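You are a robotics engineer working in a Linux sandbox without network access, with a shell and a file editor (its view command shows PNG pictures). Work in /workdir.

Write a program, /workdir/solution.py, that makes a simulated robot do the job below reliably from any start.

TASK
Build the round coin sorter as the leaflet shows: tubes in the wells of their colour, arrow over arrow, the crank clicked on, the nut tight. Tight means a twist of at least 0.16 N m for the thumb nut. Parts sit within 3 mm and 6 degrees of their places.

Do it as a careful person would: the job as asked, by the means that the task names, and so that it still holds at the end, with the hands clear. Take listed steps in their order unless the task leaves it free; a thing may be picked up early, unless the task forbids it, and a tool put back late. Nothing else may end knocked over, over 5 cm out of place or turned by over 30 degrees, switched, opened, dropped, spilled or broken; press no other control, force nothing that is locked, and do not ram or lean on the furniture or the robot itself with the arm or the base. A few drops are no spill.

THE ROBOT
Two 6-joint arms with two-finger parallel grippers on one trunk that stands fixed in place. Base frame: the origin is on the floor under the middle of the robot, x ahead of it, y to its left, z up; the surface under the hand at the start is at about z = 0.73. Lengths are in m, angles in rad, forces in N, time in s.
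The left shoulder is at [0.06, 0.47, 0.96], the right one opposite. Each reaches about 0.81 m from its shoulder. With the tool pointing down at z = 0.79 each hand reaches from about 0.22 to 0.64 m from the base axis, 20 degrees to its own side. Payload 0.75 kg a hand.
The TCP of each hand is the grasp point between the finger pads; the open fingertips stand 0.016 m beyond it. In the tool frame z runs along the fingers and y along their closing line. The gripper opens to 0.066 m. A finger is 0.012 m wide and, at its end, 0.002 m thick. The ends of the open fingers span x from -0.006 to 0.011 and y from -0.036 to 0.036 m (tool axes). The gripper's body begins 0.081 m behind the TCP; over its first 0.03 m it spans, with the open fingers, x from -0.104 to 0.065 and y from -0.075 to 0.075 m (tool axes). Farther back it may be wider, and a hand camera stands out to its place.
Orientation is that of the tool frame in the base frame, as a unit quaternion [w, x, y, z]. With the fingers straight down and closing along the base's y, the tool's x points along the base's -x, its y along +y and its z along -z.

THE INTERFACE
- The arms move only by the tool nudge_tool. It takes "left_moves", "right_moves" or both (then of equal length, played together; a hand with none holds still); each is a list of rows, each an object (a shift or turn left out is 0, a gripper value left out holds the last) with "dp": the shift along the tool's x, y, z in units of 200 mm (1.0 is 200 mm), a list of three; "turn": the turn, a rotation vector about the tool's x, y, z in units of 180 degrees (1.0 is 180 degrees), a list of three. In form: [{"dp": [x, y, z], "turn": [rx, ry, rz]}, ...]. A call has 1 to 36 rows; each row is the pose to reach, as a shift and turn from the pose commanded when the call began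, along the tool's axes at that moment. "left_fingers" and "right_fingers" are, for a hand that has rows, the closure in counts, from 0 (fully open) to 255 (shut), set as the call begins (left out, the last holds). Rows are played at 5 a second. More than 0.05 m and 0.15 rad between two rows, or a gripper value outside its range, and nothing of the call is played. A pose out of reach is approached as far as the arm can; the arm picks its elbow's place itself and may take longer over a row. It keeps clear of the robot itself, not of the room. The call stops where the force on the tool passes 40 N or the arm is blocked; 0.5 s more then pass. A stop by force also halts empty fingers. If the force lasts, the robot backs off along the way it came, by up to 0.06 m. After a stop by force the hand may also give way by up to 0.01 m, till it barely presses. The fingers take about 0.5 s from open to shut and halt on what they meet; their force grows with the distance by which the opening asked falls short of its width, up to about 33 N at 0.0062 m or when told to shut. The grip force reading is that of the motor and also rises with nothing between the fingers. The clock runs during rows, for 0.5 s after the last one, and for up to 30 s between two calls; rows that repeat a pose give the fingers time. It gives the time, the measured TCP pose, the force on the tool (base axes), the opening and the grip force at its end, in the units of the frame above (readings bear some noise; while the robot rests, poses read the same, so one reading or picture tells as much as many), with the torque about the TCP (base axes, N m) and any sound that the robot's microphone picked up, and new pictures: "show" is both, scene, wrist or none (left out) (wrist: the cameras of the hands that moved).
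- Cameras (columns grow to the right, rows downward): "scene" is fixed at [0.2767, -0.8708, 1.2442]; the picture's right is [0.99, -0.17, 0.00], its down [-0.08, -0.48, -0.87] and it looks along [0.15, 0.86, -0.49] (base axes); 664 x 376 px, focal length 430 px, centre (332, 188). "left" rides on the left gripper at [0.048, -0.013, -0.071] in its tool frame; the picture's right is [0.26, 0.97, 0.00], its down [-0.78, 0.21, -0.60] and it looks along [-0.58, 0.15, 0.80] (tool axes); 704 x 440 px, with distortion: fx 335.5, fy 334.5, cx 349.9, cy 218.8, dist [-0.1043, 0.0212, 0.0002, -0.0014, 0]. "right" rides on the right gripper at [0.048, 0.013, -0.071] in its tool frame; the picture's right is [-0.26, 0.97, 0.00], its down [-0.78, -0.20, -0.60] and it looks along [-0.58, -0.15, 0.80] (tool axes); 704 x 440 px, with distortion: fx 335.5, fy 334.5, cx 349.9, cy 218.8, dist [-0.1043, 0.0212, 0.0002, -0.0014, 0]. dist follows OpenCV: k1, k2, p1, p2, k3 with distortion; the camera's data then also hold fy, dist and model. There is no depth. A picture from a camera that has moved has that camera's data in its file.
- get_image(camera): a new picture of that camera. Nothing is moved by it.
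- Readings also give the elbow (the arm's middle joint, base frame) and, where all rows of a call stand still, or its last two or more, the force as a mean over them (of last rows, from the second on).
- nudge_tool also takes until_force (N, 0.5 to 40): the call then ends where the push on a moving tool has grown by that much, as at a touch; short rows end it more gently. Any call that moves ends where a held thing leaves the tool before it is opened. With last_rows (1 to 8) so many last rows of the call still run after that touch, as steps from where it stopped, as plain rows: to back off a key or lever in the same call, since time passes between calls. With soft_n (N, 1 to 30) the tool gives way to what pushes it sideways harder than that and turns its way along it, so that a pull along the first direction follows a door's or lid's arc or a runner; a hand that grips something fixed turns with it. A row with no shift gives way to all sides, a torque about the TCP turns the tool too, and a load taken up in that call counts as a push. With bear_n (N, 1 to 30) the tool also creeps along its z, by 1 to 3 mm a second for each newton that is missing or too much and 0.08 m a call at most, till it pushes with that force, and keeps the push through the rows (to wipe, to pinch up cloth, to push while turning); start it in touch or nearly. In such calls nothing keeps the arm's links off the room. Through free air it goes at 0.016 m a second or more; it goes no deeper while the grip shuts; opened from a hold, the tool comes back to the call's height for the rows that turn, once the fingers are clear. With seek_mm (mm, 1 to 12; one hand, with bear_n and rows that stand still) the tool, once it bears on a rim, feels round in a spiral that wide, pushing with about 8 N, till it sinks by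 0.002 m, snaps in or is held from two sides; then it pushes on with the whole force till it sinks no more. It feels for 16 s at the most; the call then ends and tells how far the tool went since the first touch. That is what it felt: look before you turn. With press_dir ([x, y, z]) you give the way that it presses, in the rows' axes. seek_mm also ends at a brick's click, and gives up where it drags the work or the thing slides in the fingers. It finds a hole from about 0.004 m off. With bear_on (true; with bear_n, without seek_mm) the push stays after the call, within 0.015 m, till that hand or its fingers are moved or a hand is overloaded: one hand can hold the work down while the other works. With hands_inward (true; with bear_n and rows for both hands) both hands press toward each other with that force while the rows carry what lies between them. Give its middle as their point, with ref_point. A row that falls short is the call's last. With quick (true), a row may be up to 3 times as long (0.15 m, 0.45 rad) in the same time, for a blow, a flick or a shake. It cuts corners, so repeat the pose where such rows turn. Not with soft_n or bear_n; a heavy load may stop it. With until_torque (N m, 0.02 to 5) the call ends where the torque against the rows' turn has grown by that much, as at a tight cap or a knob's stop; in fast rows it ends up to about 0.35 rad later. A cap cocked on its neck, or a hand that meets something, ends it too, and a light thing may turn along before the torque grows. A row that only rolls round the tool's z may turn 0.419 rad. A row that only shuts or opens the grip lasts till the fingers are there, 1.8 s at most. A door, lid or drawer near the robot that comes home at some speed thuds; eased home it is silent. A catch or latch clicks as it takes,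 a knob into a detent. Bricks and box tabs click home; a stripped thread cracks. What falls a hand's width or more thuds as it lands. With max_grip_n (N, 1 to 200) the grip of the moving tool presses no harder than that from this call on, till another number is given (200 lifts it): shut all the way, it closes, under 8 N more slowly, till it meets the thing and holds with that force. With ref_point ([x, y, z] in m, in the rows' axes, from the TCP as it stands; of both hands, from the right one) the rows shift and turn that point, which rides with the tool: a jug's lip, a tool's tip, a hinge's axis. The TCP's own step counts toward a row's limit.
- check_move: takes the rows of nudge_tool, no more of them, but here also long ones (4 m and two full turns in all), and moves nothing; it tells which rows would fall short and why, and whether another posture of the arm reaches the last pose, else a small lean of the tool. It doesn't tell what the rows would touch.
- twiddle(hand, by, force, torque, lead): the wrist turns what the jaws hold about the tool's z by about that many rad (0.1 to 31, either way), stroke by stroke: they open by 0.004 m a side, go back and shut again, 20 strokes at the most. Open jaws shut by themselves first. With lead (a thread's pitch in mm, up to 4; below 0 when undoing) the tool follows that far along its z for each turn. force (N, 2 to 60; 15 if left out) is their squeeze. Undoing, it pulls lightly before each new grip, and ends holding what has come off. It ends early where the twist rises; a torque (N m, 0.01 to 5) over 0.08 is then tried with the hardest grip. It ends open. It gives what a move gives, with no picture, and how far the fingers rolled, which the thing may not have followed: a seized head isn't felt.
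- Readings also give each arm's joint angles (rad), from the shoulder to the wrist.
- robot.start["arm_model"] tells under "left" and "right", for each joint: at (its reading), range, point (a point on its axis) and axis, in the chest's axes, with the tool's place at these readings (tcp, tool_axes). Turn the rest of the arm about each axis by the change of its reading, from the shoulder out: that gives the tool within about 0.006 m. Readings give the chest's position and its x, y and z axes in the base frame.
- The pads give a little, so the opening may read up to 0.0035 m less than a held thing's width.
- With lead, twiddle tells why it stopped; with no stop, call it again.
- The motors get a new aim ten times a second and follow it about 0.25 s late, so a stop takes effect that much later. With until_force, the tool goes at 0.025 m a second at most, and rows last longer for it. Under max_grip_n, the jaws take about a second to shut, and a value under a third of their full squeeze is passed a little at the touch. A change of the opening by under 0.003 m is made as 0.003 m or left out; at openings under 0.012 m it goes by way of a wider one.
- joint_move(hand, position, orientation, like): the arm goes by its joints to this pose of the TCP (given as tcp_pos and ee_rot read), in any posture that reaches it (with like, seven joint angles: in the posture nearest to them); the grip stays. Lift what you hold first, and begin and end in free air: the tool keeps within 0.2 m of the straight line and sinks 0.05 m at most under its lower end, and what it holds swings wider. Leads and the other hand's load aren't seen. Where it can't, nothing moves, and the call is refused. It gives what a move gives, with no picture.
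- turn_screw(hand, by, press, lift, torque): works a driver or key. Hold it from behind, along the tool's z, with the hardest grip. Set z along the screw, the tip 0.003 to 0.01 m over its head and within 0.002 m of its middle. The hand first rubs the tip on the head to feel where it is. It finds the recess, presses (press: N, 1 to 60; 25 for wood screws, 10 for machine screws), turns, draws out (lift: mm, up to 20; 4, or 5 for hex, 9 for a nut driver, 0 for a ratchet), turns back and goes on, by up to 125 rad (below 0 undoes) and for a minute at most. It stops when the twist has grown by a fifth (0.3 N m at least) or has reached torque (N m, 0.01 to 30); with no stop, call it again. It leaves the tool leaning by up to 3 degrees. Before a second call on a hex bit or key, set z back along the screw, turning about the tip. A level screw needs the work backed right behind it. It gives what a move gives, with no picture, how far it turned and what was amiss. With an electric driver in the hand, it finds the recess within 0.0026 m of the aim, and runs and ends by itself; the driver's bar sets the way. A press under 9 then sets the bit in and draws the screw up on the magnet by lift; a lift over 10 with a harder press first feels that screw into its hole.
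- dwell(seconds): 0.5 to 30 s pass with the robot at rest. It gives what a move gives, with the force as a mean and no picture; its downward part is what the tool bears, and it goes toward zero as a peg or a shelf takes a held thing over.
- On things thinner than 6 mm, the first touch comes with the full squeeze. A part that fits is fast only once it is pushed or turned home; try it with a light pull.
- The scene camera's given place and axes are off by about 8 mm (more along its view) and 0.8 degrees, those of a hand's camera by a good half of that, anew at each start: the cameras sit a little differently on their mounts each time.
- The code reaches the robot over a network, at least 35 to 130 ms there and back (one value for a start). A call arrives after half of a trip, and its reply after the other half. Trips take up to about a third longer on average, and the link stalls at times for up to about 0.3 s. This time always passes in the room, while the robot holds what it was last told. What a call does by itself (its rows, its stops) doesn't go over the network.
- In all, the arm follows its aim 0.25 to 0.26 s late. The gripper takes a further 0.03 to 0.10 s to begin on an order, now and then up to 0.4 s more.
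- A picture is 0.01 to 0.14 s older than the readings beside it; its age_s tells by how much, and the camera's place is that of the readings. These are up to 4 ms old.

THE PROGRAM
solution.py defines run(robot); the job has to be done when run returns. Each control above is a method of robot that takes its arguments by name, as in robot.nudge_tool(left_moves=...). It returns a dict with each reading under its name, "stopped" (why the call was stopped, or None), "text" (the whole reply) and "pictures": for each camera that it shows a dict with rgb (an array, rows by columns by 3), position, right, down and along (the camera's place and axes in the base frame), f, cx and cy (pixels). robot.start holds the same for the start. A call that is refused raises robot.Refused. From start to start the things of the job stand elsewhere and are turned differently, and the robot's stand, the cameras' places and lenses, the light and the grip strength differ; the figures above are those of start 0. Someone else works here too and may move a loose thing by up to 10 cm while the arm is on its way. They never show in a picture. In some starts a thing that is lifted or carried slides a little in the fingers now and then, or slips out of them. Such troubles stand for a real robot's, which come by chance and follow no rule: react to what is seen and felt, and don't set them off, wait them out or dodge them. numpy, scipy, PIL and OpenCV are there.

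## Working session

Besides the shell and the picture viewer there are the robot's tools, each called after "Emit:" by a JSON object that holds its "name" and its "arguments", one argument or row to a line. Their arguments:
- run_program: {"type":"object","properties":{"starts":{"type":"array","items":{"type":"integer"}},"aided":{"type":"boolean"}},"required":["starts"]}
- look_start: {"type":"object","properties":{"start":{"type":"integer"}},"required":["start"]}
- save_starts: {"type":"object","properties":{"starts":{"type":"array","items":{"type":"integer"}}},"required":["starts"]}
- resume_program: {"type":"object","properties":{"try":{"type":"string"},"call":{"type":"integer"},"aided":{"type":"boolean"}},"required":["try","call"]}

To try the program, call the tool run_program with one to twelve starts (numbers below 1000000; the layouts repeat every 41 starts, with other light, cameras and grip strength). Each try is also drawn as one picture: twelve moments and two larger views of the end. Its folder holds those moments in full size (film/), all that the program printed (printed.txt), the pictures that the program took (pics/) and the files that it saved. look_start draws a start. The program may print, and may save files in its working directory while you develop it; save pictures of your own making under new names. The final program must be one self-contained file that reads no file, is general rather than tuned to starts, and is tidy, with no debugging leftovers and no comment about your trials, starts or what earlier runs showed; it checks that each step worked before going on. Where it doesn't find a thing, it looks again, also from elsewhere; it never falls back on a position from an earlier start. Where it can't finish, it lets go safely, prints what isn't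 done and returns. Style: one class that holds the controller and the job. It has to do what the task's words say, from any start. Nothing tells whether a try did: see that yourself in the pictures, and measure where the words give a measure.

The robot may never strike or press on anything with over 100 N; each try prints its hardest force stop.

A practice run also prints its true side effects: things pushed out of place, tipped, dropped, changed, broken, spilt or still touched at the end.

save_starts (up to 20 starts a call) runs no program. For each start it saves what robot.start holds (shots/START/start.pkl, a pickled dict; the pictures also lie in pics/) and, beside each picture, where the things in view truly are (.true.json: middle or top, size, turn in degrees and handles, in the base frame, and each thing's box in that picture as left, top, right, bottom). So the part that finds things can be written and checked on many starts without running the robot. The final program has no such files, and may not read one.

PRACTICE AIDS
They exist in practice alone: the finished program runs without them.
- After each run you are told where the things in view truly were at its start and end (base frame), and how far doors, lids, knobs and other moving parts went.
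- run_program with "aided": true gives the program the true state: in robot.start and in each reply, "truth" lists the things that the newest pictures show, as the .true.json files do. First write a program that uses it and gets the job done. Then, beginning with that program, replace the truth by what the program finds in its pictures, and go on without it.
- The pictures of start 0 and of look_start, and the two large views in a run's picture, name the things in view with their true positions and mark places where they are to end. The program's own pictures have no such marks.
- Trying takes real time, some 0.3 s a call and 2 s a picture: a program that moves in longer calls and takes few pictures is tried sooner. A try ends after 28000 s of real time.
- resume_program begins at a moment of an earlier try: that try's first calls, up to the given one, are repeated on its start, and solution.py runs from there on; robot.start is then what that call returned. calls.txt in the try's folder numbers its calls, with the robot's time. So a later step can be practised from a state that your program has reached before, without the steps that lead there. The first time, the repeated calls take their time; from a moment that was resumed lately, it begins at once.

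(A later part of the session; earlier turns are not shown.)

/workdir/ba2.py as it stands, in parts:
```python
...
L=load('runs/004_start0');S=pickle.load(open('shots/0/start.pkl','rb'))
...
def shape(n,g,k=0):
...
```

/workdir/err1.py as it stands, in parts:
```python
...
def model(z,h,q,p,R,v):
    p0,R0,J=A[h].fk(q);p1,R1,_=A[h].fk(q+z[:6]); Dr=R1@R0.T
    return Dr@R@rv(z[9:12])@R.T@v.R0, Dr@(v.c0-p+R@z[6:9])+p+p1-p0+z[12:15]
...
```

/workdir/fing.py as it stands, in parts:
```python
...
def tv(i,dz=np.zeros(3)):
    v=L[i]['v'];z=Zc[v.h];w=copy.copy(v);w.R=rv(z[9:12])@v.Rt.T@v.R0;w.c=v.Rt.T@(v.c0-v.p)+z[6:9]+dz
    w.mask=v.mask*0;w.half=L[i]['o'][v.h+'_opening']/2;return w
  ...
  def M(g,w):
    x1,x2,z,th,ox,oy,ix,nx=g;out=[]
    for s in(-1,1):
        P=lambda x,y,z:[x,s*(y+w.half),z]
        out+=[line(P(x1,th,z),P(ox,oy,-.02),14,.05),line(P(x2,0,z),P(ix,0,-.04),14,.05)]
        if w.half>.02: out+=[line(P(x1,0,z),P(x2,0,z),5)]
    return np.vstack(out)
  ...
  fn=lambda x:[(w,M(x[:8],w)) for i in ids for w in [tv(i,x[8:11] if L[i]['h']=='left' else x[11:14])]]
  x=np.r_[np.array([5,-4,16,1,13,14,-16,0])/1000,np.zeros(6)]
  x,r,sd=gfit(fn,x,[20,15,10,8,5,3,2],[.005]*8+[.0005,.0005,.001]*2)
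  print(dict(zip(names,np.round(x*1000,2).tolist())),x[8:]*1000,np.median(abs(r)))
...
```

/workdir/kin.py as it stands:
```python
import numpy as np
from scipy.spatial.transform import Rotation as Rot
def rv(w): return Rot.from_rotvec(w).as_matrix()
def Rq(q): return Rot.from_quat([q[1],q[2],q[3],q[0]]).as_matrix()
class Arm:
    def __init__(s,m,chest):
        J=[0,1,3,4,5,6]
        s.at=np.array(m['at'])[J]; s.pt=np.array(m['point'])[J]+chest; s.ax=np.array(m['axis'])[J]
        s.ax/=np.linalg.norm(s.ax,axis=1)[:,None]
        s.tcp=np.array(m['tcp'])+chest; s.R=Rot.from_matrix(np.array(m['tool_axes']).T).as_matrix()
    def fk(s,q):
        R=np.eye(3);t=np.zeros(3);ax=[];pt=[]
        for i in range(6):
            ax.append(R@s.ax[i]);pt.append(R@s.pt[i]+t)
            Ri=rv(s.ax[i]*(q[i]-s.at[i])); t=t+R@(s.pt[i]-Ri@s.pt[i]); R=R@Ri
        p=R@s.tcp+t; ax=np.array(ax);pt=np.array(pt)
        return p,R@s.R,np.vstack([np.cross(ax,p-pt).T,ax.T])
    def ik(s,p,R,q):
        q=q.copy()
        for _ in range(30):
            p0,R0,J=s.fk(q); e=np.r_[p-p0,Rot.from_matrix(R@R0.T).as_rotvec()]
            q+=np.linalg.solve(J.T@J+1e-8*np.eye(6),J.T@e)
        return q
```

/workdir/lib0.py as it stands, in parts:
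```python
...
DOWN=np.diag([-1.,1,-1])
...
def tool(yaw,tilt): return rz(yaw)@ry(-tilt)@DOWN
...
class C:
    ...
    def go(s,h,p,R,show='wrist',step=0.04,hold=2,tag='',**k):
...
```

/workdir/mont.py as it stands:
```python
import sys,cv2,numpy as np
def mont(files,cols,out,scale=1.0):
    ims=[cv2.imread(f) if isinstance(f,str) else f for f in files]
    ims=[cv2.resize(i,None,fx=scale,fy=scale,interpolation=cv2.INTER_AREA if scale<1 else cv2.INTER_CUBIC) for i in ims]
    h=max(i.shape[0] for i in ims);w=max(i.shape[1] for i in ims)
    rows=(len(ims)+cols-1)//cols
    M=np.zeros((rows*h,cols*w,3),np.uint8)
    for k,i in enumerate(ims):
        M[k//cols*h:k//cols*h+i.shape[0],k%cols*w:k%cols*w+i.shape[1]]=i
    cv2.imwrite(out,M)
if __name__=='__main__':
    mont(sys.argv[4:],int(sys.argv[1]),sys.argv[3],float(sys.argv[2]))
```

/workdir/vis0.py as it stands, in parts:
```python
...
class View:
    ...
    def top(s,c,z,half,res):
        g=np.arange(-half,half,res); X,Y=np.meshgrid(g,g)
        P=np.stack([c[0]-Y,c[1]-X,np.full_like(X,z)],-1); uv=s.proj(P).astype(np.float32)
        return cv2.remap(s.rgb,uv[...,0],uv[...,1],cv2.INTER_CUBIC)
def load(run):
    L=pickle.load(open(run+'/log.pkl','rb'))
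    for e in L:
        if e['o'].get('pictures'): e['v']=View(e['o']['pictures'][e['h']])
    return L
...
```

View /workdir/v/m.png

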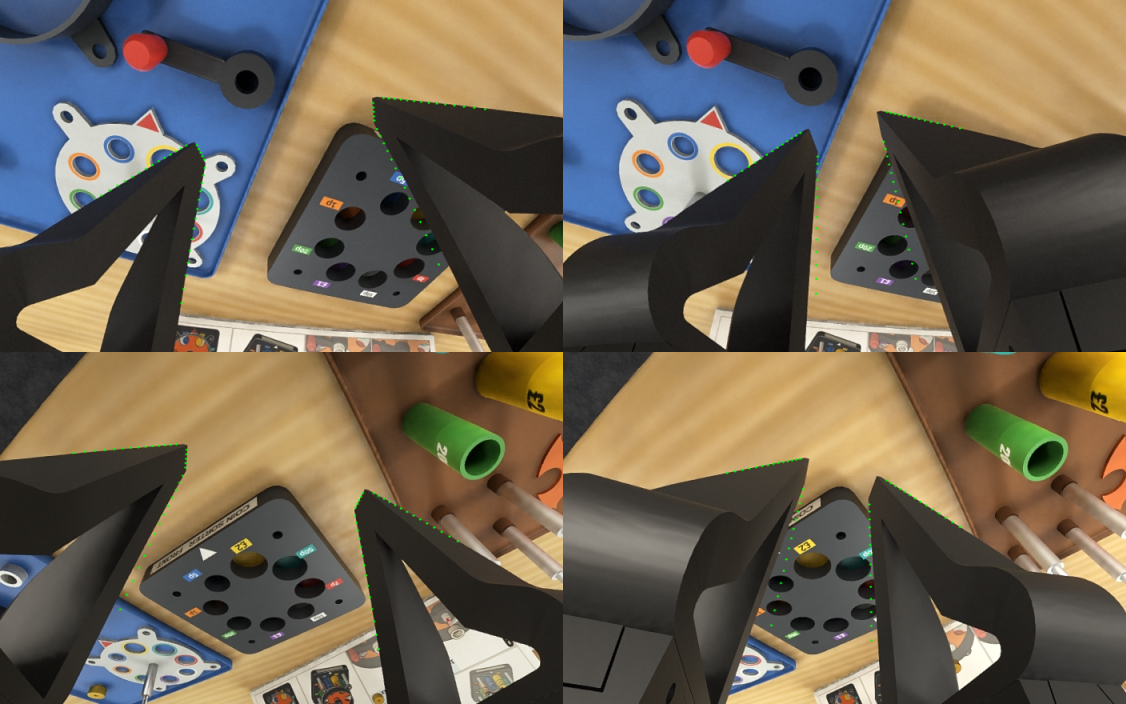

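```bash
cd /workdir; sed -i "s/line(P(x2,0,z),P(ix,0,-.04),14,.05)/line(P(x2,0,z),P(ix,nx,-.04),14,.05)/; s/\[5,-4,16,1,13,14,-16,0\]/[8,-2,16,2,15,18,-12,3]/; s/\[.005\]\*8+\[.0005,.0005,.001\]\*2/[.005,.005,.00001]+[.005]*5+[.0005,.0005,.001]*2/" fing.py; cat >> fing.py <<'E'
  def hull(w,Ps):
    m=np.zeros((440,704),np.uint8)
    for s in(-1,1):
        for P in Ps:
            P=np.array(P,float)/1000; P=np.vstack([a+(b-a)*t for a in P for b in P for t in np.linspace(0,1,5)])
            Q=(P*[1,s,1]+[0,s*w.half,0]-w.c)@w.R
            Q=Q[Q[:,2]>0.3*np.hypot(Q[:,0],Q[:,1])]
            cv2.fillConvexPoly(m,cv2.convexHull(w.pc(Q).astype(np.int32)),1)
    return m
  Ps=[[(8,0,16),(8,2,16),(-2,0,16),(-2,2,16),(15,18,-20),(-10,18,-20),(20,4,-65),(-17,4,-65),(20,30,-50),(-17,30,-65)],
      [(x,y,z) for y in(5,27) for x,z in[(15,-25),(24,-39),(28.5,-48),(29,-54),(25,-68),(-10,-68)]]]
  ims=[]
  for i in(34,35,36,37,61,63):
    w=tv(i,x[8:11] if L[i]['h']=='left' else x[11:14]);m=hull(w,Ps);im=w.rgb[:,:,::-1].copy();im[cv2.dilate(m,None)>m]=(0,255,0);ims.append(im)
  mont(ims,3,'v/m.png',.7)
E
python3 fing.py | tail -1
```

```text
{'x1': 8.35, 'x2': -1.49, 'z': 16.0, 'th': 2.51, 'ox': 15.49, 'oy': 18.51, 'ix': -21.63, 'nx': 5.61} [-0.01  0.85  0.37  0.1  -0.32  1.15] 0.39347576447687904
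```

View /workdir/v/m.png

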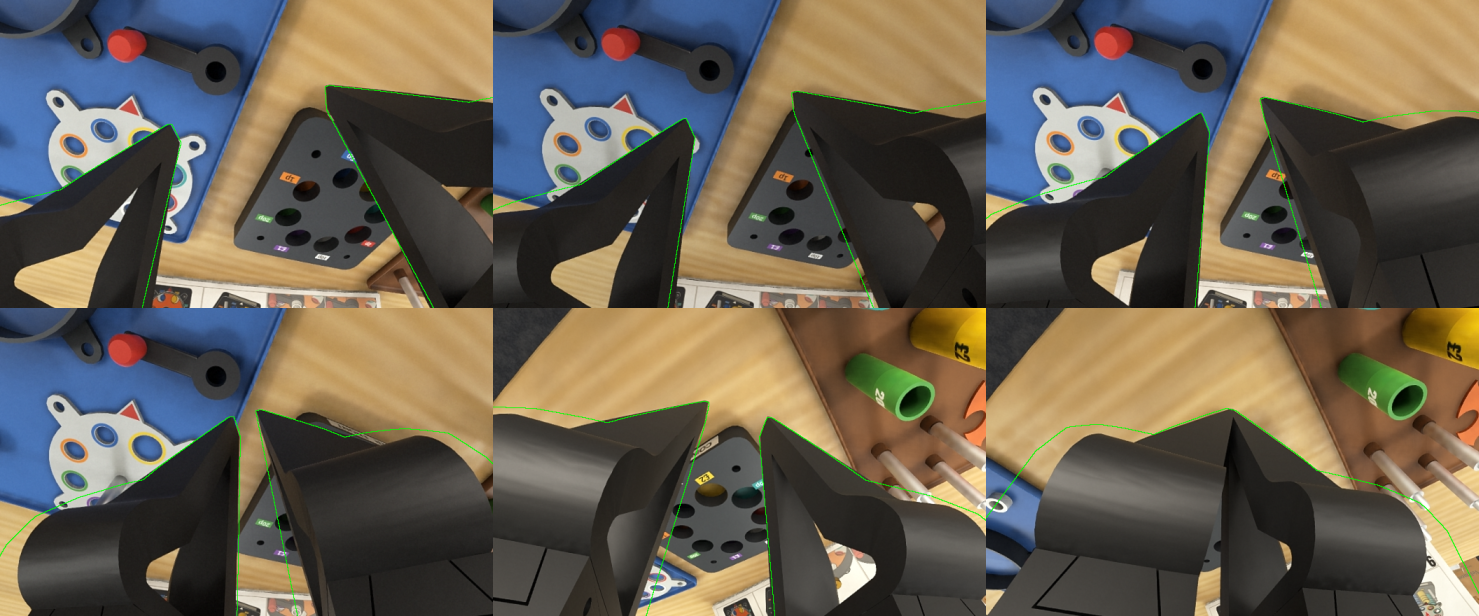

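```bash
cd /workdir; python3 - <<'E'
import pickle
Zc,G=pickle.load(open('ba2.pkl','rb'))
open('z0.py','w').write('ZC='+repr({h:[round(float(a),5) for a in z] for h,z in Zc.items()})+'\n')
E
cat > exp2.py <<'E'
JJ=[0,1,3,4,5,6]
def quat(R): return list(np.roll(Rot.from_matrix(R).as_quat(),1))
class D(C):
    def __init__(s,robot):
        C.__init__(s,robot); S=robot.start
        s.A={h:Arm(S['arm_model'][h],np.array(S['chest position'])) for h in('left','right')}
    def q(s,h):
        o=s.last; return s.A[h].ik(np.array(o[h+'_tcp_pos']),Rq(o[h+'_ee_rot']),np.array(o[h+'_joint angles'])[JJ])
    def qc(s,h): return s.A[h].ik(*s.cmd[h],s.q(h))
    def rows(s,h,poses,tag='',show='none',**k):
        p0,R0=s.cmd[h]
        rows=[dict(dp=list(R0.T@(p-p0)/0.2),turn=list(Rot.from_matrix(R0.T@R).as_rotvec()/np.pi)) for p,R in poses]
        o=s.r.nudge_tool(**{h+'_moves':rows},show=show,**k); s.last=o; s.cmd[h]=poses[-1]
        s.log.append(dict(h=h,p=poses[-1][0],R=poses[-1][1],o=o,tag=tag,q=s.q(h),qc=s.qc(h)))
        print(len(s.log)-1,tag,np.round((s.qc(h)-s.q(h))*1000,1),o[h+'_contact_force'],o[h+'_wrist_torque'],o[h+'_tcp_pos'],o[h+'_opening'],o['stopped'],o['t'])
        return o
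    def jgo(s,h,dq,fr,tag='',**k):
        q=s.qc(h); return s.rows(h,[s.A[h].fk(q+dq*f)[:2] for f in fr],tag,**k)
    def jm(s,h,p,R):
        o=s.r.joint_move(hand=h,position=list(p),orientation=quat(R)); s.last=o; s.cmd[h]=(np.array(p),R)
        print('jm',np.round((s.qc(h)-s.q(h))*1000,1),o['t']); return o
    def toread(s,h,p,R):
        z=np.array(ZC[h]);A=s.A[h];qt=A.ik(np.array(p)-z[16:19],R,s.q(h));J=A.fk(qt)[2]
        return qt-z[:6]-np.r_[0,J[2,1:5]*z[12:16],0]
    def true(s,h,p,R,n=2,tag='',**k):
        qd=s.toread(h,p,R);off=s.qc(h)-s.q(h)
        for i in range(n):
            s.go(h,*s.A[h].fk(qd+off)[:2],show='none',step=0.02,hold=1,tag=tag,**k); off=s.qc(h)-s.q(h)
def run(robot):
    c=D(robot); np.set_printoptions(suppress=True,linewidth=200)
    print(c.jm('left',[0.31,0.3,1.0],DOWN)['text'])
    c.jm('right',[0.33,-0.25,0.98],DOWN)
    print(robot.check_move(left_moves=[dict(dp=[0,0,.1])])['text'])
    for h,p,yaw,tilt in [('left',[.30,.35,.92],-30,0),('left',[.45,.3,.92],-30,10),('left',[.33,.06,.88],-55,0),('left',[.40,.0,.88],-55,15),('left',[.46,-.05,.88],-55,30),('left',[.3,.3,.98],-30,0),
                         ('right',[.36,-.02,.90],55,0),('right',[.35,-.3,.86],30,0),('right',[.35,-.05,.86],100,0)]:
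        c.go(h,p,tool(yaw,tilt),show='none')
        sg=np.array([1,1,1,1,1,1.])*np.array([.02,.06,.05,.02,.04,.02])*np.array([1,-1,1,1,-1,1])
        c.jgo(h,sg,[.4,.7,.9,1],'A');c.jgo(h,sg*.1,[.5,1],'a');c.jgo(h,sg*.05,[1],'a')
        c.jgo(h,-sg*1.15,[.4,.7,.9,1],'B');c.jgo(h,-sg*.1,[.5,1],'b');c.jgo(h,-sg*.05,[1],'b')
    h='right'
    c.true(h,[.31,-.05,.77],tool(55,0),right_fingers=255,tag='hover')
    c.true(h,[.31,-.05,.752],tool(55,0),tag='hover')
    p,R=c.cmd[h]
    for k in range(1,9): c.rows(h,[(p-[0,0,.004*k-.002],R),(p-[0,0,.004*k],R),(p-[0,0,.004*k],R),(p-[0,0,.004*k],R)],'press')
    c.go(h,p+[0,0,.03],R,show='none')
    o=c.rows(h,[(p+[0,0,.03-.01*k],R) for k in range(1,7)],'until',until_force=5);print(o['text'])
    c.rows(h,[c.cmd[h]]*3,'zero')
    p,R=c.cmd[h]
    c.rows(h,[(p+[0,0,.01*k],R) for k in range(1,7)],'up')
    c.jm(h,[.33,-.08,.84],tool(45,0))
    B=np.array([.4765,-.06,.752]);W=lambda a:B+.052*np.array([np.cos(np.radians(a)),np.sin(np.radians(a)),0])
    m=(W(202.5)+W(247.5))/2;R=tool(45,0);m=m-R[:,0]*.003
    c.true(h,m+[0,0,.03],R,n=3,right_fingers=130,tag='over')
    c.true(h,m+[0,0,.006],R,n=2,tag='in')
    c.rows(h,[c.cmd[h]]*4,'grip',show='both',right_fingers=255)
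    p,R=c.cmd[h]
    for k in range(1,5): c.rows(h,[(p+np.array([-.1,.05,0])*(k-1+f)/4,R) for f in(.25,.5,.75,1)],'drag')
    c.rows(h,[c.cmd[h]]*4,'open',show='both',right_fingers=150)
    p,R=c.cmd[h]
    c.go(h,p+[0,0,.12],R,show='both')
    pickle.dump(c.log,open('log.pkl','wb'))
E
cat lib0.py kin.py z0.py exp2.py > solution.py
```

```text
(no output)
```

Emit:
{"name": "run_program", "arguments": {
  "starts": [0],
  "aided": true
}}

```text
start 0: the program ran to its end; ended at 129 s after 95 calls; force stops 1, the hardest at 40 N; side effects: none; picture: runs/005_start0/film.png
truly, at the start (base frame, m): round coin sorter base middle [0.474, -0.06, 0.741], turned -90.0 degrees; five pence tube middle [0.4, 0.278, 0.771], turned -90.0 degrees; one penny tube middle [0.32, 0.344, 0.771], turned -90.0 degrees; twenty pence tube middle [0.4, 0.146, 0.771], turned -90.0 degrees; one pound tube middle [0.32, 0.212, 0.771], turned -90.0 degrees; ten pence tube middle [0.4, 0.344, 0.771], turned -90.0 degrees; two pence tube middle [0.32, 0.278, 0.771], turned -90.0 degrees; fifty pence tube middle [0.32, 0.146, 0.771], turned -90.0 degrees; two pound tube middle [0.4, 0.212, 0.771], turned -90.0 degrees; pillar middle [0.505, 0.2, 0.78], turned -90.0 degrees; pillar middle [0.57, 0.2, 0.78], turned -90.0 degrees; pillar middle [0.505, 0.14, 0.78], turned -90.0 degrees; pillar middle [0.57, 0.14, 0.78], turned -90.0 degrees; gauge plate middle [0.508, -0.288, 0.766], turned -90.0 degrees; hopper ring middle [0.334, -0.39, 0.746], turned -90.0 degrees; coin wheel middle [0.54, 0.307, 0.747], turned -90.0 degrees
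truly, at the end (base frame, m): round coin sorter base middle [0.39, -0.026, 0.741], turned -95.0 degrees; five pence tube middle [0.4, 0.278, 0.771], turned -90.0 degrees; one penny tube middle [0.32, 0.344, 0.771], turned -90.0 degrees; twenty pence tube middle [0.4, 0.146, 0.771], turned -90.0 degrees; one pound tube middle [0.32, 0.212, 0.771], turned -90.0 degrees; ten pence tube middle [0.4, 0.344, 0.771], turned -90.0 degrees; two pence tube middle [0.32, 0.278, 0.771], turned -90.0 degrees; fifty pence tube middle [0.32, 0.146, 0.771], turned -90.0 degrees; two pound tube middle [0.4, 0.212, 0.771], turned -90.0 degrees; pillar middle [0.505, 0.2, 0.78], turned -90.0 degrees; pillar middle [0.57, 0.2, 0.78], turned -90.0 degrees; pillar middle [0.505, 0.14, 0.78], turned -90.0 degrees; pillar middle [0.57, 0.14, 0.78], turned -90.0 degrees; gauge plate middle [0.508, -0.288, 0.766], turned -90.0 degrees; hopper ring middle [0.334, -0.39, 0.746], turned -90.0 degrees; coin wheel middle [0.54, 0.307, 0.747], turned -90.0 degrees
.159, 0.0, 2.033, -0.002, 1.288, 0.091]
left_elbow: [0.0691, 0.4638, 1.266]
right_tcp_pos: [0.3109, -0.0398, 0.7596]
right_ee_rot: [0.022, -0.494, 0.869, -0.004]
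right_contact_force: [1.7, 2.5, -4.0]
right_wrist_torque: [0.35, -0.17, -0.02]
right_opening: 0.0
right_grasp_force: 0.2
right_joint angles: [1.054, 0.759, 0.0, 1.447, -0.038, 0.904, 0.044]
right_elbow: [0.1831, -0.253, 1.1372]
right joints allow a turn about the tool's z of: [2.967, -2.967]
chest position: [-0.0, -0.0001, 0.9601]
chest axes: [[1.0, 0.0, 0.0], [0.0, 1.0, 0.0], [0.0, 0.0, 1.0]]
stops so far: 1, the hardest at 40 N
stopped in row 6 (right hand): the force on the tool changed by as much as was asked; the commanded pose now lies on the row's line, as far along as the tool got
77 zero [  2.9  66.4  -2.6  -5.4 -76.5  11.3] [1.5, 1.8, -3.1] [0.28, -0.18, 0.02] [0.3109, -0.0399, 0.7597] 0.0 None 108.1
78 up [  3.3  34.4  19.1  -2.6 -90.6   7.1] [-1.2, -0.7, -7.2] [0.26, -0.24, 0.05] [0.3095, -0.0435, 0.8094] 0.0 None 110.0
jm [ -4.7 -45.8   5.6   7.7   2.5   3.6] 111.0
79 over right [ 0.449 -0.083  0.807] err [-3.7 -1.7 -7.6] [-0.67  0.72 -0.19] None 113.3 [-12.3, -12.8, 1.7] 1.4s []
80 over right [ 0.448 -0.084  0.791] err [-3.7 -3.9 -7.3] [-0.91  0.72  0.16] None 114.3 [-8.9, -7.3, 2.6] 0.7s []
81 over right [ 0.448 -0.082  0.791] err [-3.7 -4.5 -7.3] [-0.83  0.87  0.16] None 115.4 [-10.9, -11.3, 3.6] 1.3s []
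82 in right [ 0.448 -0.081  0.766] err [-1.3 -3.7 -5.9] [-0.43  0.51  0.08] None 116.7 [-8.0, -7.5, 2.6] 0.8s []
83 in right [ 0.446 -0.082  0.765] err [-1.  -3.4 -7.1] [-0.43  0.48 -0.02] None 117.7 [1.6, 0.8, 2.3] 0.6s []
84 grip [ 2.3 -9.9 -6.7 -0.8  5.3  1.3] [-0.5, -0.6, 3.2] [0.21, 0.05, -0.05] [0.4441, -0.0854, 0.758] 0.0155 None 119.4
85 drag [ 36.8 -19.1  12.6  21.1   6.8   6.2] [23.9, 8.5, 2.3] [0.23, 0.44, 0.05] [0.439, -0.0844, 0.7585] 0.0159 None 120.9
86 drag [ 39.2 -16.    6.   23.7   3.5 -12.9] [21.4, 8.6, 1.8] [-0.12, 0.11, -0.33] [0.4143, -0.0736, 0.7585] 0.0159 None 122.4
87 drag [ 37.  -12.6  -0.8  25.    7.2 -22.7] [17.8, 6.8, 4.7] [-0.08, 0.41, -0.23] [0.3886, -0.0601, 0.7586] 0.0159 None 123.8
88 drag [ 34.3 -13.6   1.1  25.3   2.3 -25.6] [16.5, 7.5, 3.8] [-0.05, -0.07, -0.36] [0.3629, -0.0462, 0.7586] 0.0159 None 125.3
89 open [ 22.8 -13.7  -0.3  17.2   1.6   6. ] [11.2, 4.0, 2.9] [-0.32, 0.23, -0.01] [0.3565, -0.0426, 0.7581] 0.0281 None 127.0
90  right [ 0.346 -0.032  0.885] err [ -2.7  -6.6 -28.5] [-2.65  1.49 -0.23] None 128.7 [-0.1, -2.1, -6.5] 3.5s []
```

```bash
cd /workdir; grep -v -E '^(left_|right_|chest)' runs/005*/printed.txt | cut -c1-170 | sed 's/  */ /g'
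```

```text
jm [ -3.8 -29.7 4.5 3. -5.8 -2.5] 1.4
t: 1.4
jm [ -2.3 -33.2 3. 0.6 -3.9 -0.5] 2.8
every row is in reach
0 left [0.3 0.35 0.92] err [-1.4 -0.7 -4.6] [ 0.69 1.24 -0.02] None 4.9 [7.8, -5.7, 2.4] 1.2s []
1 A [ 4.4 -23.1 1.3 1.8 -6.3 5.7] [10.4, -4.8, 0.9] [0.24, 0.28, -0.09] [0.289, 0.3475, 0.917] 0.0659 None 6.3
2 a [ 2.4 -26.8 5.5 4.4 -9.8 1.4] [9.4, -3.2, -2.6] [0.06, -0.04, -0.1] [0.2885, 0.3467, 0.9174] 0.0659 None 7.4
3 a [ 3.5 -25.3 5.3 -3.2 -10. 6.9] [10.2, -5.3, 0.6] [0.29, 0.3, -0.01] [0.2875, 0.3456, 0.9179] 0.0659 None 8.3
4 B [ -2.6 2.2 -14.5 -1.4 6.4 -5.5] [-9.2, 2.4, -2.9] [-0.26, -0.26, 0.07] [0.2963, 0.3508, 0.9168] 0.0659 None 9.8
5 b [ -3.4 1.9 -14.2 -3. 3.3 -4.5] [-8.8, 3.5, -2.5] [-0.17, -0.34, 0.01] [0.2966, 0.3511, 0.9165] 0.0659 None 10.9
6 b [ -1.7 1.9 -14.8 -4.4 4.4 -4.6] [-9.8, 3.7, -2.4] [-0.11, -0.27, 0.05] [0.2972, 0.3515, 0.9162] 0.0659 None 11.7
7 left [0.45 0.3 0.92] err [-6.9 2.4 -4.6] [ 0.52 1.19 -0.23] None 13.6 [-12.9, 4.0, -1.1] 1.8s []
8 A [ 4.4 -36.7 3. -1.4 -9.4 10.2] [13.6, -5.1, -0.4] [0.23, 0.25, -0.08] [0.4384, 0.2942, 0.9166] 0.0659 None 15.1
9 a [ 5.5 -36.5 2.8 -1.9 -5.6 5. ] [13.8, -5.1, 0.3] [0.21, 0.29, -0.11] [0.4382, 0.2935, 0.9179] 0.0659 None 16.1
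10 a [ 3.3 -36.9 2.4 -0.2 -7.1 2.5] [13.8, -5.8, -1.3] [0.2, 0.34, -0.11] [0.437, 0.2927, 0.9181] 0.0659 None 17.0
11 B [ -5.1 2.1 -19. -1.1 8.9 -10.1] [-11.5, 3.7, -2.5] [-0.23, -0.29, 0.04] [0.4451, 0.2996, 0.9154] 0.0659 None 18.5
12 b [ -1.9 -1. -15.3 -4.3 2.7 5.7] [-12.5, 4.4, -2.1] [-0.19, -0.29, 0.04] [0.4463, 0.3012, 0.9139] 0.0659 None 19.6
13 b [ -1.2 1. -17.8 -5.4 5.6 4.1] [-11.5, 3.6, -1.9] [-0.13, -0.27, 0.03] [0.4467, 0.3018, 0.9135] 0.0659 None 20.5
14 left [0.33 0.06 0.88] err [ 0. 4.8 -5. ] [0.88 0.45 0.08] None 22.9 [-8.9, 13.2, -0.4] 1.5s []
15 A [ 3.3 -45.3 2.8 0.7 -6.4 0.3] [11.0, -14.8, -2.7] [0.37, 0.15, -0.08] [0.3166, 0.0592, 0.874] 0.0659 None 24.4
16 a [ 2.2 -42.9 0.9 2.2 -4.5 -0.6] [11.4, -15.9, -1.9] [0.37, 0.11, -0.08] [0.3151, 0.0586, 0.8761] 0.0659 None 25.4
17 a [ 1.6 -44.4 2.2 1.4 -5.8 1.3] [9.6, -14.7, -2.0] [0.23, 0.05, -0.07] [0.3141, 0.0581, 0.8765] 0.0659 None 26.3
18 B [ -1.9 -4.7 -15.1 -3.8 1.2 -1.9] [-10.4, 13.8, -0.2] [-0.38, -0.09, 0.1] [0.326, 0.0631, 0.8735] 0.0659 None 27.8
19 b [ -2.4 -3.2 -16.9 -5.8 6.4 -2.3] [-9.8, 12.9, -0.9] [-0.15, 0.0, 0.08] [0.3271, 0.0628, 0.8722] 0.0659 None 28.8
20 b [ -1.4 -0.1 -19.2 -6.7 8.1 -1.4] [-6.0, 8.8, 1.5] [0.1, 0.18, 0.1] [0.3279, 0.0633, 0.8723] 0.0659 None 29.7
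21 left [0.4 0. 0.88] err [-3.8 3.5 -8.6] [ 1.33 0.97 -0.04] None 31.4 [-12.3, 14.8, 0.9] 1.1s []
22 A [ 0.7 -51.9 5.4 4.1 -8.3 -3.5] [13.6, -17.8, -0.6] [0.25, 0.3, -0.02] [0.3855, -0.0035, 0.8712] 0.0659 None 32.8
23 a [ 3.3 -51.9 7.1 -1.1 -9.4 0.4] [11.9, -17.1, -1.8] [0.19, 0.02, -0.01] [0.3849, -0.0041, 0.8737] 0.0659 None 33.9
24 a [ 4.5 -52.9 8.6 -0.1 -12.5 1.5] [9.9, -13.5, -2.1] [0.12, -0.02, -0.03] [0.3848, -0.0038, 0.8745] 0.0659 None 34.8
25 B [ -1.7 -8.2 -13. -3.5 3.4 -3.1] [-11.6, 15.4, -0.3] [-0.35, -0.14, 0.06] [0.3966, 0.002, 0.871] 0.0659 None 36.2
26 b [ -3. -4.1 -19.3 -3.9 9.6 -3.2] [-10.1, 12.9, 0.9] [-0.07, 0.01, 0.07] [0.3971, 0.0025, 0.8696] 0.0659 None 37.3
27 b [ -3.7 -11.3 -6.8 -1.1 -4. -3.7] [-2.5, 2.7, 2.0] [0.18, 0.25, 0.02] [0.3979, 0.0028, 0.868] 0.0659 None 38.3
28 left [ 0.46 -0.05 0.88] err [ -5.1 4.6 -11.4] [ 1.25 1.12 -0.25] None 39.8 [-12.8, 16.3, 1.3] 0.9s []
29 A [ 1.2 -50. -2.5 7.3 -6.3 -1.6] [14.4, -18.2, -2.8] [0.31, 0.15, -0.04] [0.4452, -0.0536, 0.8694] 0.0659 None 41.2
30 a [ 2.5 -47.5 -8.1 1.5 2. 1.4] [15.7, -20.1, -2.8] [0.33, 0.15, -0.04] [0.4442, -0.0547, 0.8721] 0.0659 None 42.3
31 a [ 3.3 -47.2 -8.7 3.8 1.6 1.5] [15.9, -20.5, -2.7] [0.22, 0.12, -0.08] [0.4441, -0.0545, 0.8732] 0.0659 None 43.2
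32 B [ -2.3 -4.1 -17.2 -5.8 3.6 5.2] [-12.5, 16.0, 0.2] [-0.14, -0.2, 0.05] [0.4558, -0.0484, 0.871] 0.0659 None 44.7
33 b [ -3.1 -7.3 -12.1 -2.7 -3.9 0.7] [-15.6, 19.3, -1.0] [-0.23, -0.27, 0.0] [0.4567, -0.0472, 0.8678] 0.0659 None 45.8
34 b [ -2.7 -7.6 -11.3 -2.2 -2.7 0.4] [-13.5, 15.6, 0.0] [-0.09, -0.16, 0.0] [0.4578, -0.0468, 0.8668] 0.0659 None 46.6
35 left [0.3 0.3 0.98] err [-0.2 -2.5 -9.5] [ 0.52 1.05 -0.13] None 49.7 [8.1, -7.9, -0.1] 1.8s []
36 A [ 4.8 -26.4 1.3 -2.9 -3.6 5.9] [10.8, -7.3, 2.3] [0.27, 0.25, -0.01] [0.2889, 0.2972, 0.9758] 0.0659 None 51.2
37 a [ 6.5 -31. 4.8 -0.9 -7.6 7.7] [10.7, -6.9, 1.7] [0.25, 0.22, -0.05] [0.2885, 0.2974, 0.9758] 0.0659 None 52.3
38 a [ 3.5 -29.8 6.3 -0.3 -8.2 4.8] [8.7, -6.5, 2.1] [0.23, 0.17, -0.03] [0.2877, 0.2965, 0.9767] 0.0659 None 53.1
39 B [-4. -1. -9.8 -1.2 -3.7 -1.5] [-8.9, 5.7, -3.9] [-0.29, -0.26, 0.0] [0.2963, 0.3009, 0.9769] 0.0659 None 54.6
40 b [ -4.5 2.7 -13.2 -3.9 -0.9 -1.7] [-7.7, 4.3, -3.1] [-0.15, 0.02, 0.03] [0.2967, 0.301, 0.9767] 0.0659 None 55.7
41 b [ -3.5 -0.6 -13.8 -3.6 2.9 -3. ] [-10.5, 5.1, -5.0] [-0.22, -0.18, 0.05] [0.298, 0.3011, 0.9754] 0.0659 None 56.6
42 right [ 0.36 -0.02 0.9 ] err [ 0.2 -5.1 -7.1] [-1.09 0.6 -0.23] None 59.1 [-6.1, -10.0, 1.0] 2.2s []
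43 A [ 2.8 -48. -1.1 3.3 -5.4 4.5] [12.2, 18.2, -1.4] [-0.37, 0.09, 0.01] [0.3467, -0.0174, 0.8914] 0.0659 None 60.5
44 a [ 4. -49.4 1. 2. -4.6 6.4] [13.2, 18.6, -1.1] [-0.35, 0.14, 0.07] [0.3461, -0.0164, 0.893] 0.0659 None 61.6
45 a [ 4.1 -47.7 0.5 4.1 -6.5 6.2] [12.2, 19.1, -0.2] [-0.37, 0.11, 0.01] [0.3456, -0.0166, 0.8946] 0.0659 None 62.5
46 B [ -1.5 -1.9 -20.5 -1.5 7.3 -2.6] [-11.0, -16.6, -1.7] [0.36, -0.11, -0.06] [0.357, -0.0225, 0.8929] 0.0659 None 64.0
47 b [ -2.5 -4.2 -17.9 -0.2 5.6 -4.1] [-11.6, -16.1, -2.5] [0.35, -0.13, -0.09] [0.3581, -0.023, 0.8907] 0.0659 None 65.1
48 b [ -2.5 -2.9 -20. -1.1 8.8 -4.1] [-8.5, -11.7, 0.3] [0.13, 0.0, -0.02] [0.3587, -0.0231, 0.8899] 0.0659 None 66.0
49 right [ 0.35 -0.3 0.86] err [ -4.2 -1.1 -11.3] [-1.14 1.59 0.13] None 68.6 [9.2, 5.7, -2.5] 1.7s []
50 A [ 4.6 -31.5 1.8 0.9 -5.7 7.1] [10.1, 5.0, -1.8] [-0.26, 0.26, 0.09] [0.3381, -0.2978, 0.8583] 0.0659 None 70.1
51 a [ 1.6 -34.9 3.5 3.8 -7. -0.8] [10.8, 4.5, -2.6] [-0.26, 0.25, 0.13] [0.3369, -0.2968, 0.8584] 0.0659 None 71.2
52 a [ 1.6 -37. 5.7 5.6 -7.6 -3.2] [9.6, 5.5, -3.4] [-0.26, 0.3, 0.11] [0.337, -0.2965, 0.8586] 0.0659 None 72.1
53 B [ -2.2 -1.5 -11.6 -0.3 4.9 -5.6] [-9.1, -4.0, -0.8] [0.26, -0.26, -0.09] [0.3464, -0.3012, 0.8568] 0.0659 None 73.6
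54 b [ -3.1 3.8 -15.7 -2.3 8.6 -6.5] [-6.4, -4.0, 0.7] [0.15, -0.17, -0.1] [0.3468, -0.3014, 0.8568] 0.0659 None 74.6
55 b [-1.1 -3.5 -9.4 -1.6 1.4 2.7] [-9.6, -4.4, -0.7] [0.22, -0.31, -0.05] [0.3479, -0.3022, 0.8554] 0.0659 None 75.5
56 right [ 0.35 -0.05 0.86] err [-0.7 -4. -5.7] [-0.86 0.58 -0.34] None 78.4 [-4.5, -7.9, 1.4] 1.8s []
57 A [ 4.1 -45. 2. 2.6 -7.2 0.2] [9.9, 14.9, -2.7] [-0.4, 0.11, 0.07] [0.3369, -0.0492, 0.8542] 0.0659 None 79.8
58 a [ 3.8 -48.7 3.5 2.9 -5.8 2.1] [10.3, 14.5, -2.4] [-0.38, 0.1, 0.08] [0.3358, -0.0482, 0.8544] 0.0659 None 81.0
59 a [ 5.1 -48.7 3.9 4.2 -6.7 3.3] [10.3, 13.7, -2.3] [-0.21, 0.01, 0.09] [0.3359, -0.0484, 0.8553] 0.0659 None 81.8
60 B [ -3.9 -5.2 -13.7 -1.3 7. -6.6] [-9.7, -13.0, -0.4] [0.35, -0.12, -0.05] [0.3463, -0.0515, 0.8535] 0.0659 None 83.4
61 b [ -2.1 -5.1 -15.2 -1.5 9.2 -5.5] [-10.3, -13.2, -0.7] [0.33, -0.15, -0.1] [0.3482, -0.0527, 0.8515] 0.0659 None 84.5
62 b [ -2.9 -2.3 -17.3 -2.5 11. -6.3] [-3.8, -4.5, 1.1] [0.01, 0.07, -0.05] [0.3483, -0.0527, 0.8515] 0.0659 None 85.3
63 hover right [ 0.313 -0.04 0.777] err [ 0.6 -2.2 -2.5] [-0.6 0.42 -0.19] None 87.5 [2.0, 2.2, 3.7] 2.0s []
64 hover right [ 0.308 -0.041 0.774] err [-0.8 -4.4 -7.6] [-0.96 0.42 -0.13] None 88.5 [3.8, 5.8, 1.5] 0.7s []
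65 hover right [ 0.309 -0.038 0.761] err [-2.5 -5.2 -4.5] [-0.93 0.62 -0.11] None 89.6 [-5.4, -8.3, 4.1] 0.7s []
66 hover right [ 0.311 -0.038 0.758] err [-3.5 -5.2 -4.9] [-1.07 0.85 -0.11] None 90.6 [-6.9, -9.8, 3.9] 0.8s []
67 press [-0.1 -6.6 -9.6 -3.6 -5.6 2.1] [-5.4, -9.3, 5.2] [-0.28, 0.29, -0.06] [0.3074, -0.0428, 0.7481] 0.0 None 92.1
68 press [ 0.1 -2.6 -8.7 -3.8 -10.5 2.7] [-8.3, -10.7, 9.2] [-0.08, 0.11, -0.06] [0.3076, -0.0427, 0.7463] 0.0 None 93.6
69 press [ 0.2 5.3 -8.5 -4.1 -18.5 3.2] [-7.2, -13.9, 15.3] [-0.14, 0.14, -0.03] [0.3077, -0.0426, 0.7462] 0.0 None 95.0
70 press [ 0.3 13.4 -8.5 -4.4 -26.7 3.7] [-11.9, -19.9, 22.2] [0.02, 0.04, 0.01] [0.3078, -0.0425, 0.7462] 0.0 None 96.7
71 press [ 0.3 22. -9.5 -4.7 -34.3 4.1] [-10.1, -17.0, 28.0] [-0.56, 0.31, -0.02] [0.3078, -0.0425, 0.7462] 0.0 None 98.1
72 press [ 9. 30.1 -8.3 -10.9 -43. 3.6] [-6.3, -9.7, 18.5] [0.07, -0.12, 0.04] [0.311, -0.0438, 0.7464] 0.0 stopped in row 4 (right hand): the force on the tool pa
73 press [ 2.5 39.2 -10.9 -3.9 -48.3 1.9] [-1.9, -4.7, 3.2] [-0.23, 0.1, -0.04] [0.3092, -0.0427, 0.7463] 0.0 None 101.0
74 press [ 2.5 47.4 -11.2 -4.2 -56.3 2.3] [-5.1, -9.9, 10.4] [-0.11, 0.12, -0.12] [0.3093, -0.0425, 0.7463] 0.0 None 102.5
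75 right [ 0.311 -0.038 0.788] err [-3.5 -9.2 -1.4] [-2.49 1.49 -0.14] None 104.0 [-0.9, -1.6, -6.7] 2.0s []
76 until [ 2.8 66. -2.1 -5.4 -76.6 11.2] [1.7, 2.5, -4.0] [0.35, -0.17, -0.02] [0.3109, -0.0398, 0.7596] 0.0 stopped in row 6 (right hand): the force on the tool ch
t: 106.8
right joints allow a turn about the tool's z of: [2.967, -2.967]
stops so far: 1, the hardest at 40 N
stopped in row 6 (right hand): the force on the tool changed by as much as was asked; the commanded pose now lies on the row's line, as far along as the tool got
77 zero [ 2.9 66.4 -2.6 -5.4 -76.5 11.3] [1.5, 1.8, -3.1] [0.28, -0.18, 0.02] [0.3109, -0.0399, 0.7597] 0.0 None 108.1
78 up [ 3.3 34.4 19.1 -2.6 -90.6 7.1] [-1.2, -0.7, -7.2] [0.26, -0.24, 0.05] [0.3095, -0.0435, 0.8094] 0.0 None 110.0
jm [ -4.7 -45.8 5.6 7.7 2.5 3.6] 111.0
79 over right [ 0.449 -0.083 0.807] err [-3.7 -1.7 -7.6] [-0.67 0.72 -0.19] None 113.3 [-12.3, -12.8, 1.7] 1.4s []
80 over right [ 0.448 -0.084 0.791] err [-3.7 -3.9 -7.3] [-0.91 0.72 0.16] None 114.3 [-8.9, -7.3, 2.6] 0.7s []
81 over right [ 0.448 -0.082 0.791] err [-3.7 -4.5 -7.3] [-0.83 0.87 0.16] None 115.4 [-10.9, -11.3, 3.6] 1.3s []
82 in right [ 0.448 -0.081 0.766] err [-1.3 -3.7 -5.9] [-0.43 0.51 0.08] None 116.7 [-8.0, -7.5, 2.6] 0.8s []
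83 in right [ 0.446 -0.082 0.765] err [-1. -3.4 -7.1] [-0.43 0.48 -0.02] None 117.7 [1.6, 0.8, 2.3] 0.6s []
84 grip [ 2.3 -9.9 -6.7 -0.8 5.3 1.3] [-0.5, -0.6, 3.2] [0.21, 0.05, -0.05] [0.4441, -0.0854, 0.758] 0.0155 None 119.4
85 drag [ 36.8 -19.1 12.6 21.1 6.8 6.2] [23.9, 8.5, 2.3] [0.23, 0.44, 0.05] [0.439, -0.0844, 0.7585] 0.0159 None 120.9
86 drag [ 39.2 -16. 6. 23.7 3.5 -12.9] [21.4, 8.6, 1.8] [-0.12, 0.11, -0.33] [0.4143, -0.0736, 0.7585] 0.0159 None 122.4
87 drag [ 37. -12.6 -0.8 25. 7.2 -22.7] [17.8, 6.8, 4.7] [-0.08, 0.41, -0.23] [0.3886, -0.0601, 0.7586] 0.0159 None 123.8
88 drag [ 34.3 -13.6 1.1 25.3 2.3 -25.6] [16.5, 7.5, 3.8] [-0.05, -0.07, -0.36] [0.3629, -0.0462, 0.7586] 0.0159 None 125.3
89 open [ 22.8 -13.7 -0.3 17.2 1.6 6. ] [11.2, 4.0, 2.9] [-0.32, 0.23, -0.01] [0.3565, -0.0426, 0.7581] 0.0281 None 127.0
90 right [ 0.346 -0.032 0.885] err [ -2.7 -6.6 -28.5] [-2.65 1.49 -0.23] None 128.7 [-0.1, -2.1, -6.5] 3.5s []
```

```bash
cd /workdir
python3 - <<'E'
import pickle,json,numpy as np
L=pickle.load(open('runs/004_start0/log.pkl','rb'));seen={}
for e in L:
    for t in e['o'].get('truth',[]): seen[t['name']]=t
print([(k,t['size']) for k,t in seen.items()][9:], max(len(e['o'].get('truth',[])) for e in L))
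for s in range(20):
    S=pickle.load(open(f'shots/{s}/start.pkl','rb'));t=json.load(open(f'shots/{s}/pics/000_scene.true.json'))['things']
    p=S['pictures']['left']
    print(s,t[0]['foot_top_z'],S['chest position'],S['arm_model']['left']['point'][1],S['arm_model']['right']['point'][1],S['left_tcp_pos'],S['right_tcp_pos'],p['f'],p['rgb'].shape[:2],S['left_opening'])
from vis0 import *
from mont import mont
ims=[]
for s in range(20):
    S=pickle.load(open(f'shots/{s}/start.pkl','rb'));t=json.load(open(f'shots/{s}/pics/000_scene.true.json'))['things'][0]
    h='right' if t['centre'][1]<0.02 else 'left'
    ims.append(View(S['pictures'][h]).top(t['centre'],.752,.15,.001)[:,:,::-1].copy())
mont(ims,7,'v/m.png',.9)
E
```

```text
[('pillar', [0.014, 0.014, 0.092]), ('gauge plate', [0.149, 0.165, 0.065]), ('hopper ring', [0.147, 0.147, 0.024]), ('coin wheel', [0.129, 0.132, 0.026])] 16
0 [0.73, 0.752] [-0.0, -0.0001, 0.9601] [0.06, 0.47, 0.0] [0.06, -0.47, 0.0] [0.3114, 0.1692, 1.0515] [0.3398, -0.1002, 0.972] 335.5 (440, 704) 0.0659
1 [0.73, 0.752] [-0.0001, -0.0001, 0.9601] [0.06, 0.47, 0.0] [0.06, -0.47, 0.0] [0.3134, 0.1647, 1.0419] [0.3187, -0.1542, 1.023] 335.5 (440, 704) 0.066
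2 [0.73, 0.752] [-0.0003, 0.0, 0.9601] [0.06, 0.47, 0.0] [0.06, -0.47, 0.0] [0.3797, 0.3217, 1.073] [0.3515, -0.0407, 1.0022] 335.5 (440, 704) 0.066
3 [0.73, 0.752] [0.0001, 0.0002, 0.9599] [0.06, 0.47, 0.0] [0.06, -0.47, 0.0] [0.3564, 0.3267, 1.0346] [0.3503, -0.0478, 0.9805] 335.5 (440, 704) 0.0659
4 [0.73, 0.752] [0.0, 0.0001, 0.9599] [0.06, 0.47, 0.0] [0.06, -0.47, 0.0] [0.3256, 0.3509, 1.0738] [0.2884, 0.0116, 0.9438] 335.5 (440, 704) 0.066
5 [0.73, 0.752] [-0.0001, -0.0001, 0.9601] [0.06, 0.47, 0.0] [0.06, -0.47, 0.0] [0.4666, 0.3202, 1.0031] [0.2863, -0.0464, 1.0478] 335.5 (440, 704) 0.066
6 [0.73, 0.752] [0.0, 0.0001, 0.9601] [0.06, 0.47, 0.0] [0.06, -0.47, 0.0] [0.3823, 0.2627, 1.0478] [0.3506, -0.049, 1.0176] 335.5 (440, 704) 0.066
7 [0.73, 0.752] [0.0, 0.0001, 0.9599] [0.06, 0.47, 0.0] [0.06, -0.47, 0.0] [0.4169, 0.2658, 0.9757] [0.3489, -0.0563, 0.9682] 335.5 (440, 704) 0.066
8 [0.73, 0.752] [0.0, 0.0001, 0.96] [0.06, 0.47, 0.0] [0.06, -0.47, 0.0] [0.3187, 0.1553, 1.0352] [0.3408, -0.095, 0.9933] 335.5 (440, 704) 0.0659
9 [0.73, 0.752] [0.0, 0.0001, 0.96] [0.06, 0.47, 0.0] [0.06, -0.47, 0.0] [0.3795, 0.4048, 1.0335] [0.2893, 0.0098, 0.9882] 335.5 (440, 704) 0.0659
10 [0.73, 0.752] [-0.0, 0.0001, 0.9597] [0.06, 0.47, 0.0] [0.06, -0.47, 0.0] [0.4246, 0.3387, 0.9913] [0.2895, -0.0046, 0.9442] 335.5 (440, 704) 0.066
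11 [0.73, 0.752] [-0.0001, -0.0001, 0.96] [0.06, 0.47, 0.0] [0.06, -0.47, 0.0] [0.4312, 0.3177, 1.0033] [0.2769, -0.0865, 1.0689] 335.5 (440, 704) 0.0659
12 [0.73, 0.752] [-0.0, -0.0, 0.9602] [0.06, 0.47, 0.0] [0.06, -0.47, 0.0] [0.4373, 0.3176, 1.0192] [0.2787, -0.081, 1.0497] 335.5 (440, 704) 0.066
13 [0.73, 0.752] [0.0001, -0.0001, 0.9602] [0.06, 0.47, 0.0] [0.06, -0.47, 0.0] [0.3641, 0.3292, 1.033] [0.3531, -0.0286, 1.0235] 335.5 (440, 704) 0.0661
14 [0.73, 0.752] [-0.0001, -0.0001, 0.96] [0.06, 0.47, 0.0] [0.06, -0.47, 0.0] [0.409, 0.308, 1.0161] [0.3499, -0.0527, 1.004] 335.5 (440, 704) 0.0659
15 [0.73, 0.752] [-0.0001, 0.0001, 0.9601] [0.06, 0.47, 0.0] [0.06, -0.47, 0.0] [0.368, 0.199, 0.9851] [0.339, -0.1025, 1.0415] 335.5 (440, 704) 0.066
16 [0.73, 0.752] [-0.0001, -0.0, 0.9599] [0.06, 0.47, 0.0] [0.06, -0.47, 0.0] [0.3261, 0.3569, 1.0028] [0.2893, -0.0034, 0.9905] 335.5 (440, 704) 0.066
17 [0.73, 0.752] [-0.0001, 0.0001, 0.96] [0.06, 0.47, 0.0] [0.06, -0.47, 0.0] [0.3701, 0.1943, 0.9692] [0.2819, -0.0697, 1.0311] 335.5 (440, 704) 0.0659
18 [0.73, 0.752] [0.0002, -0.0, 0.9601] [0.06, 0.47, 0.0] [0.06, -0.47, 0.0] [0.3885, 0.2191, 0.9793] [0.3437, -0.0845, 1.0242] 335.5 (440, 704) 0.0659
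19 [0.73, 0.752] [-0.0001, 0.0001, 0.9598] [0.06, 0.47, 0.0] [0.06, -0.47, 0.0] [0.4166, 0.3768, 1.0067] [0.3492, -0.0567, 0.9884] 335.5 (440, 704) 0.066
```

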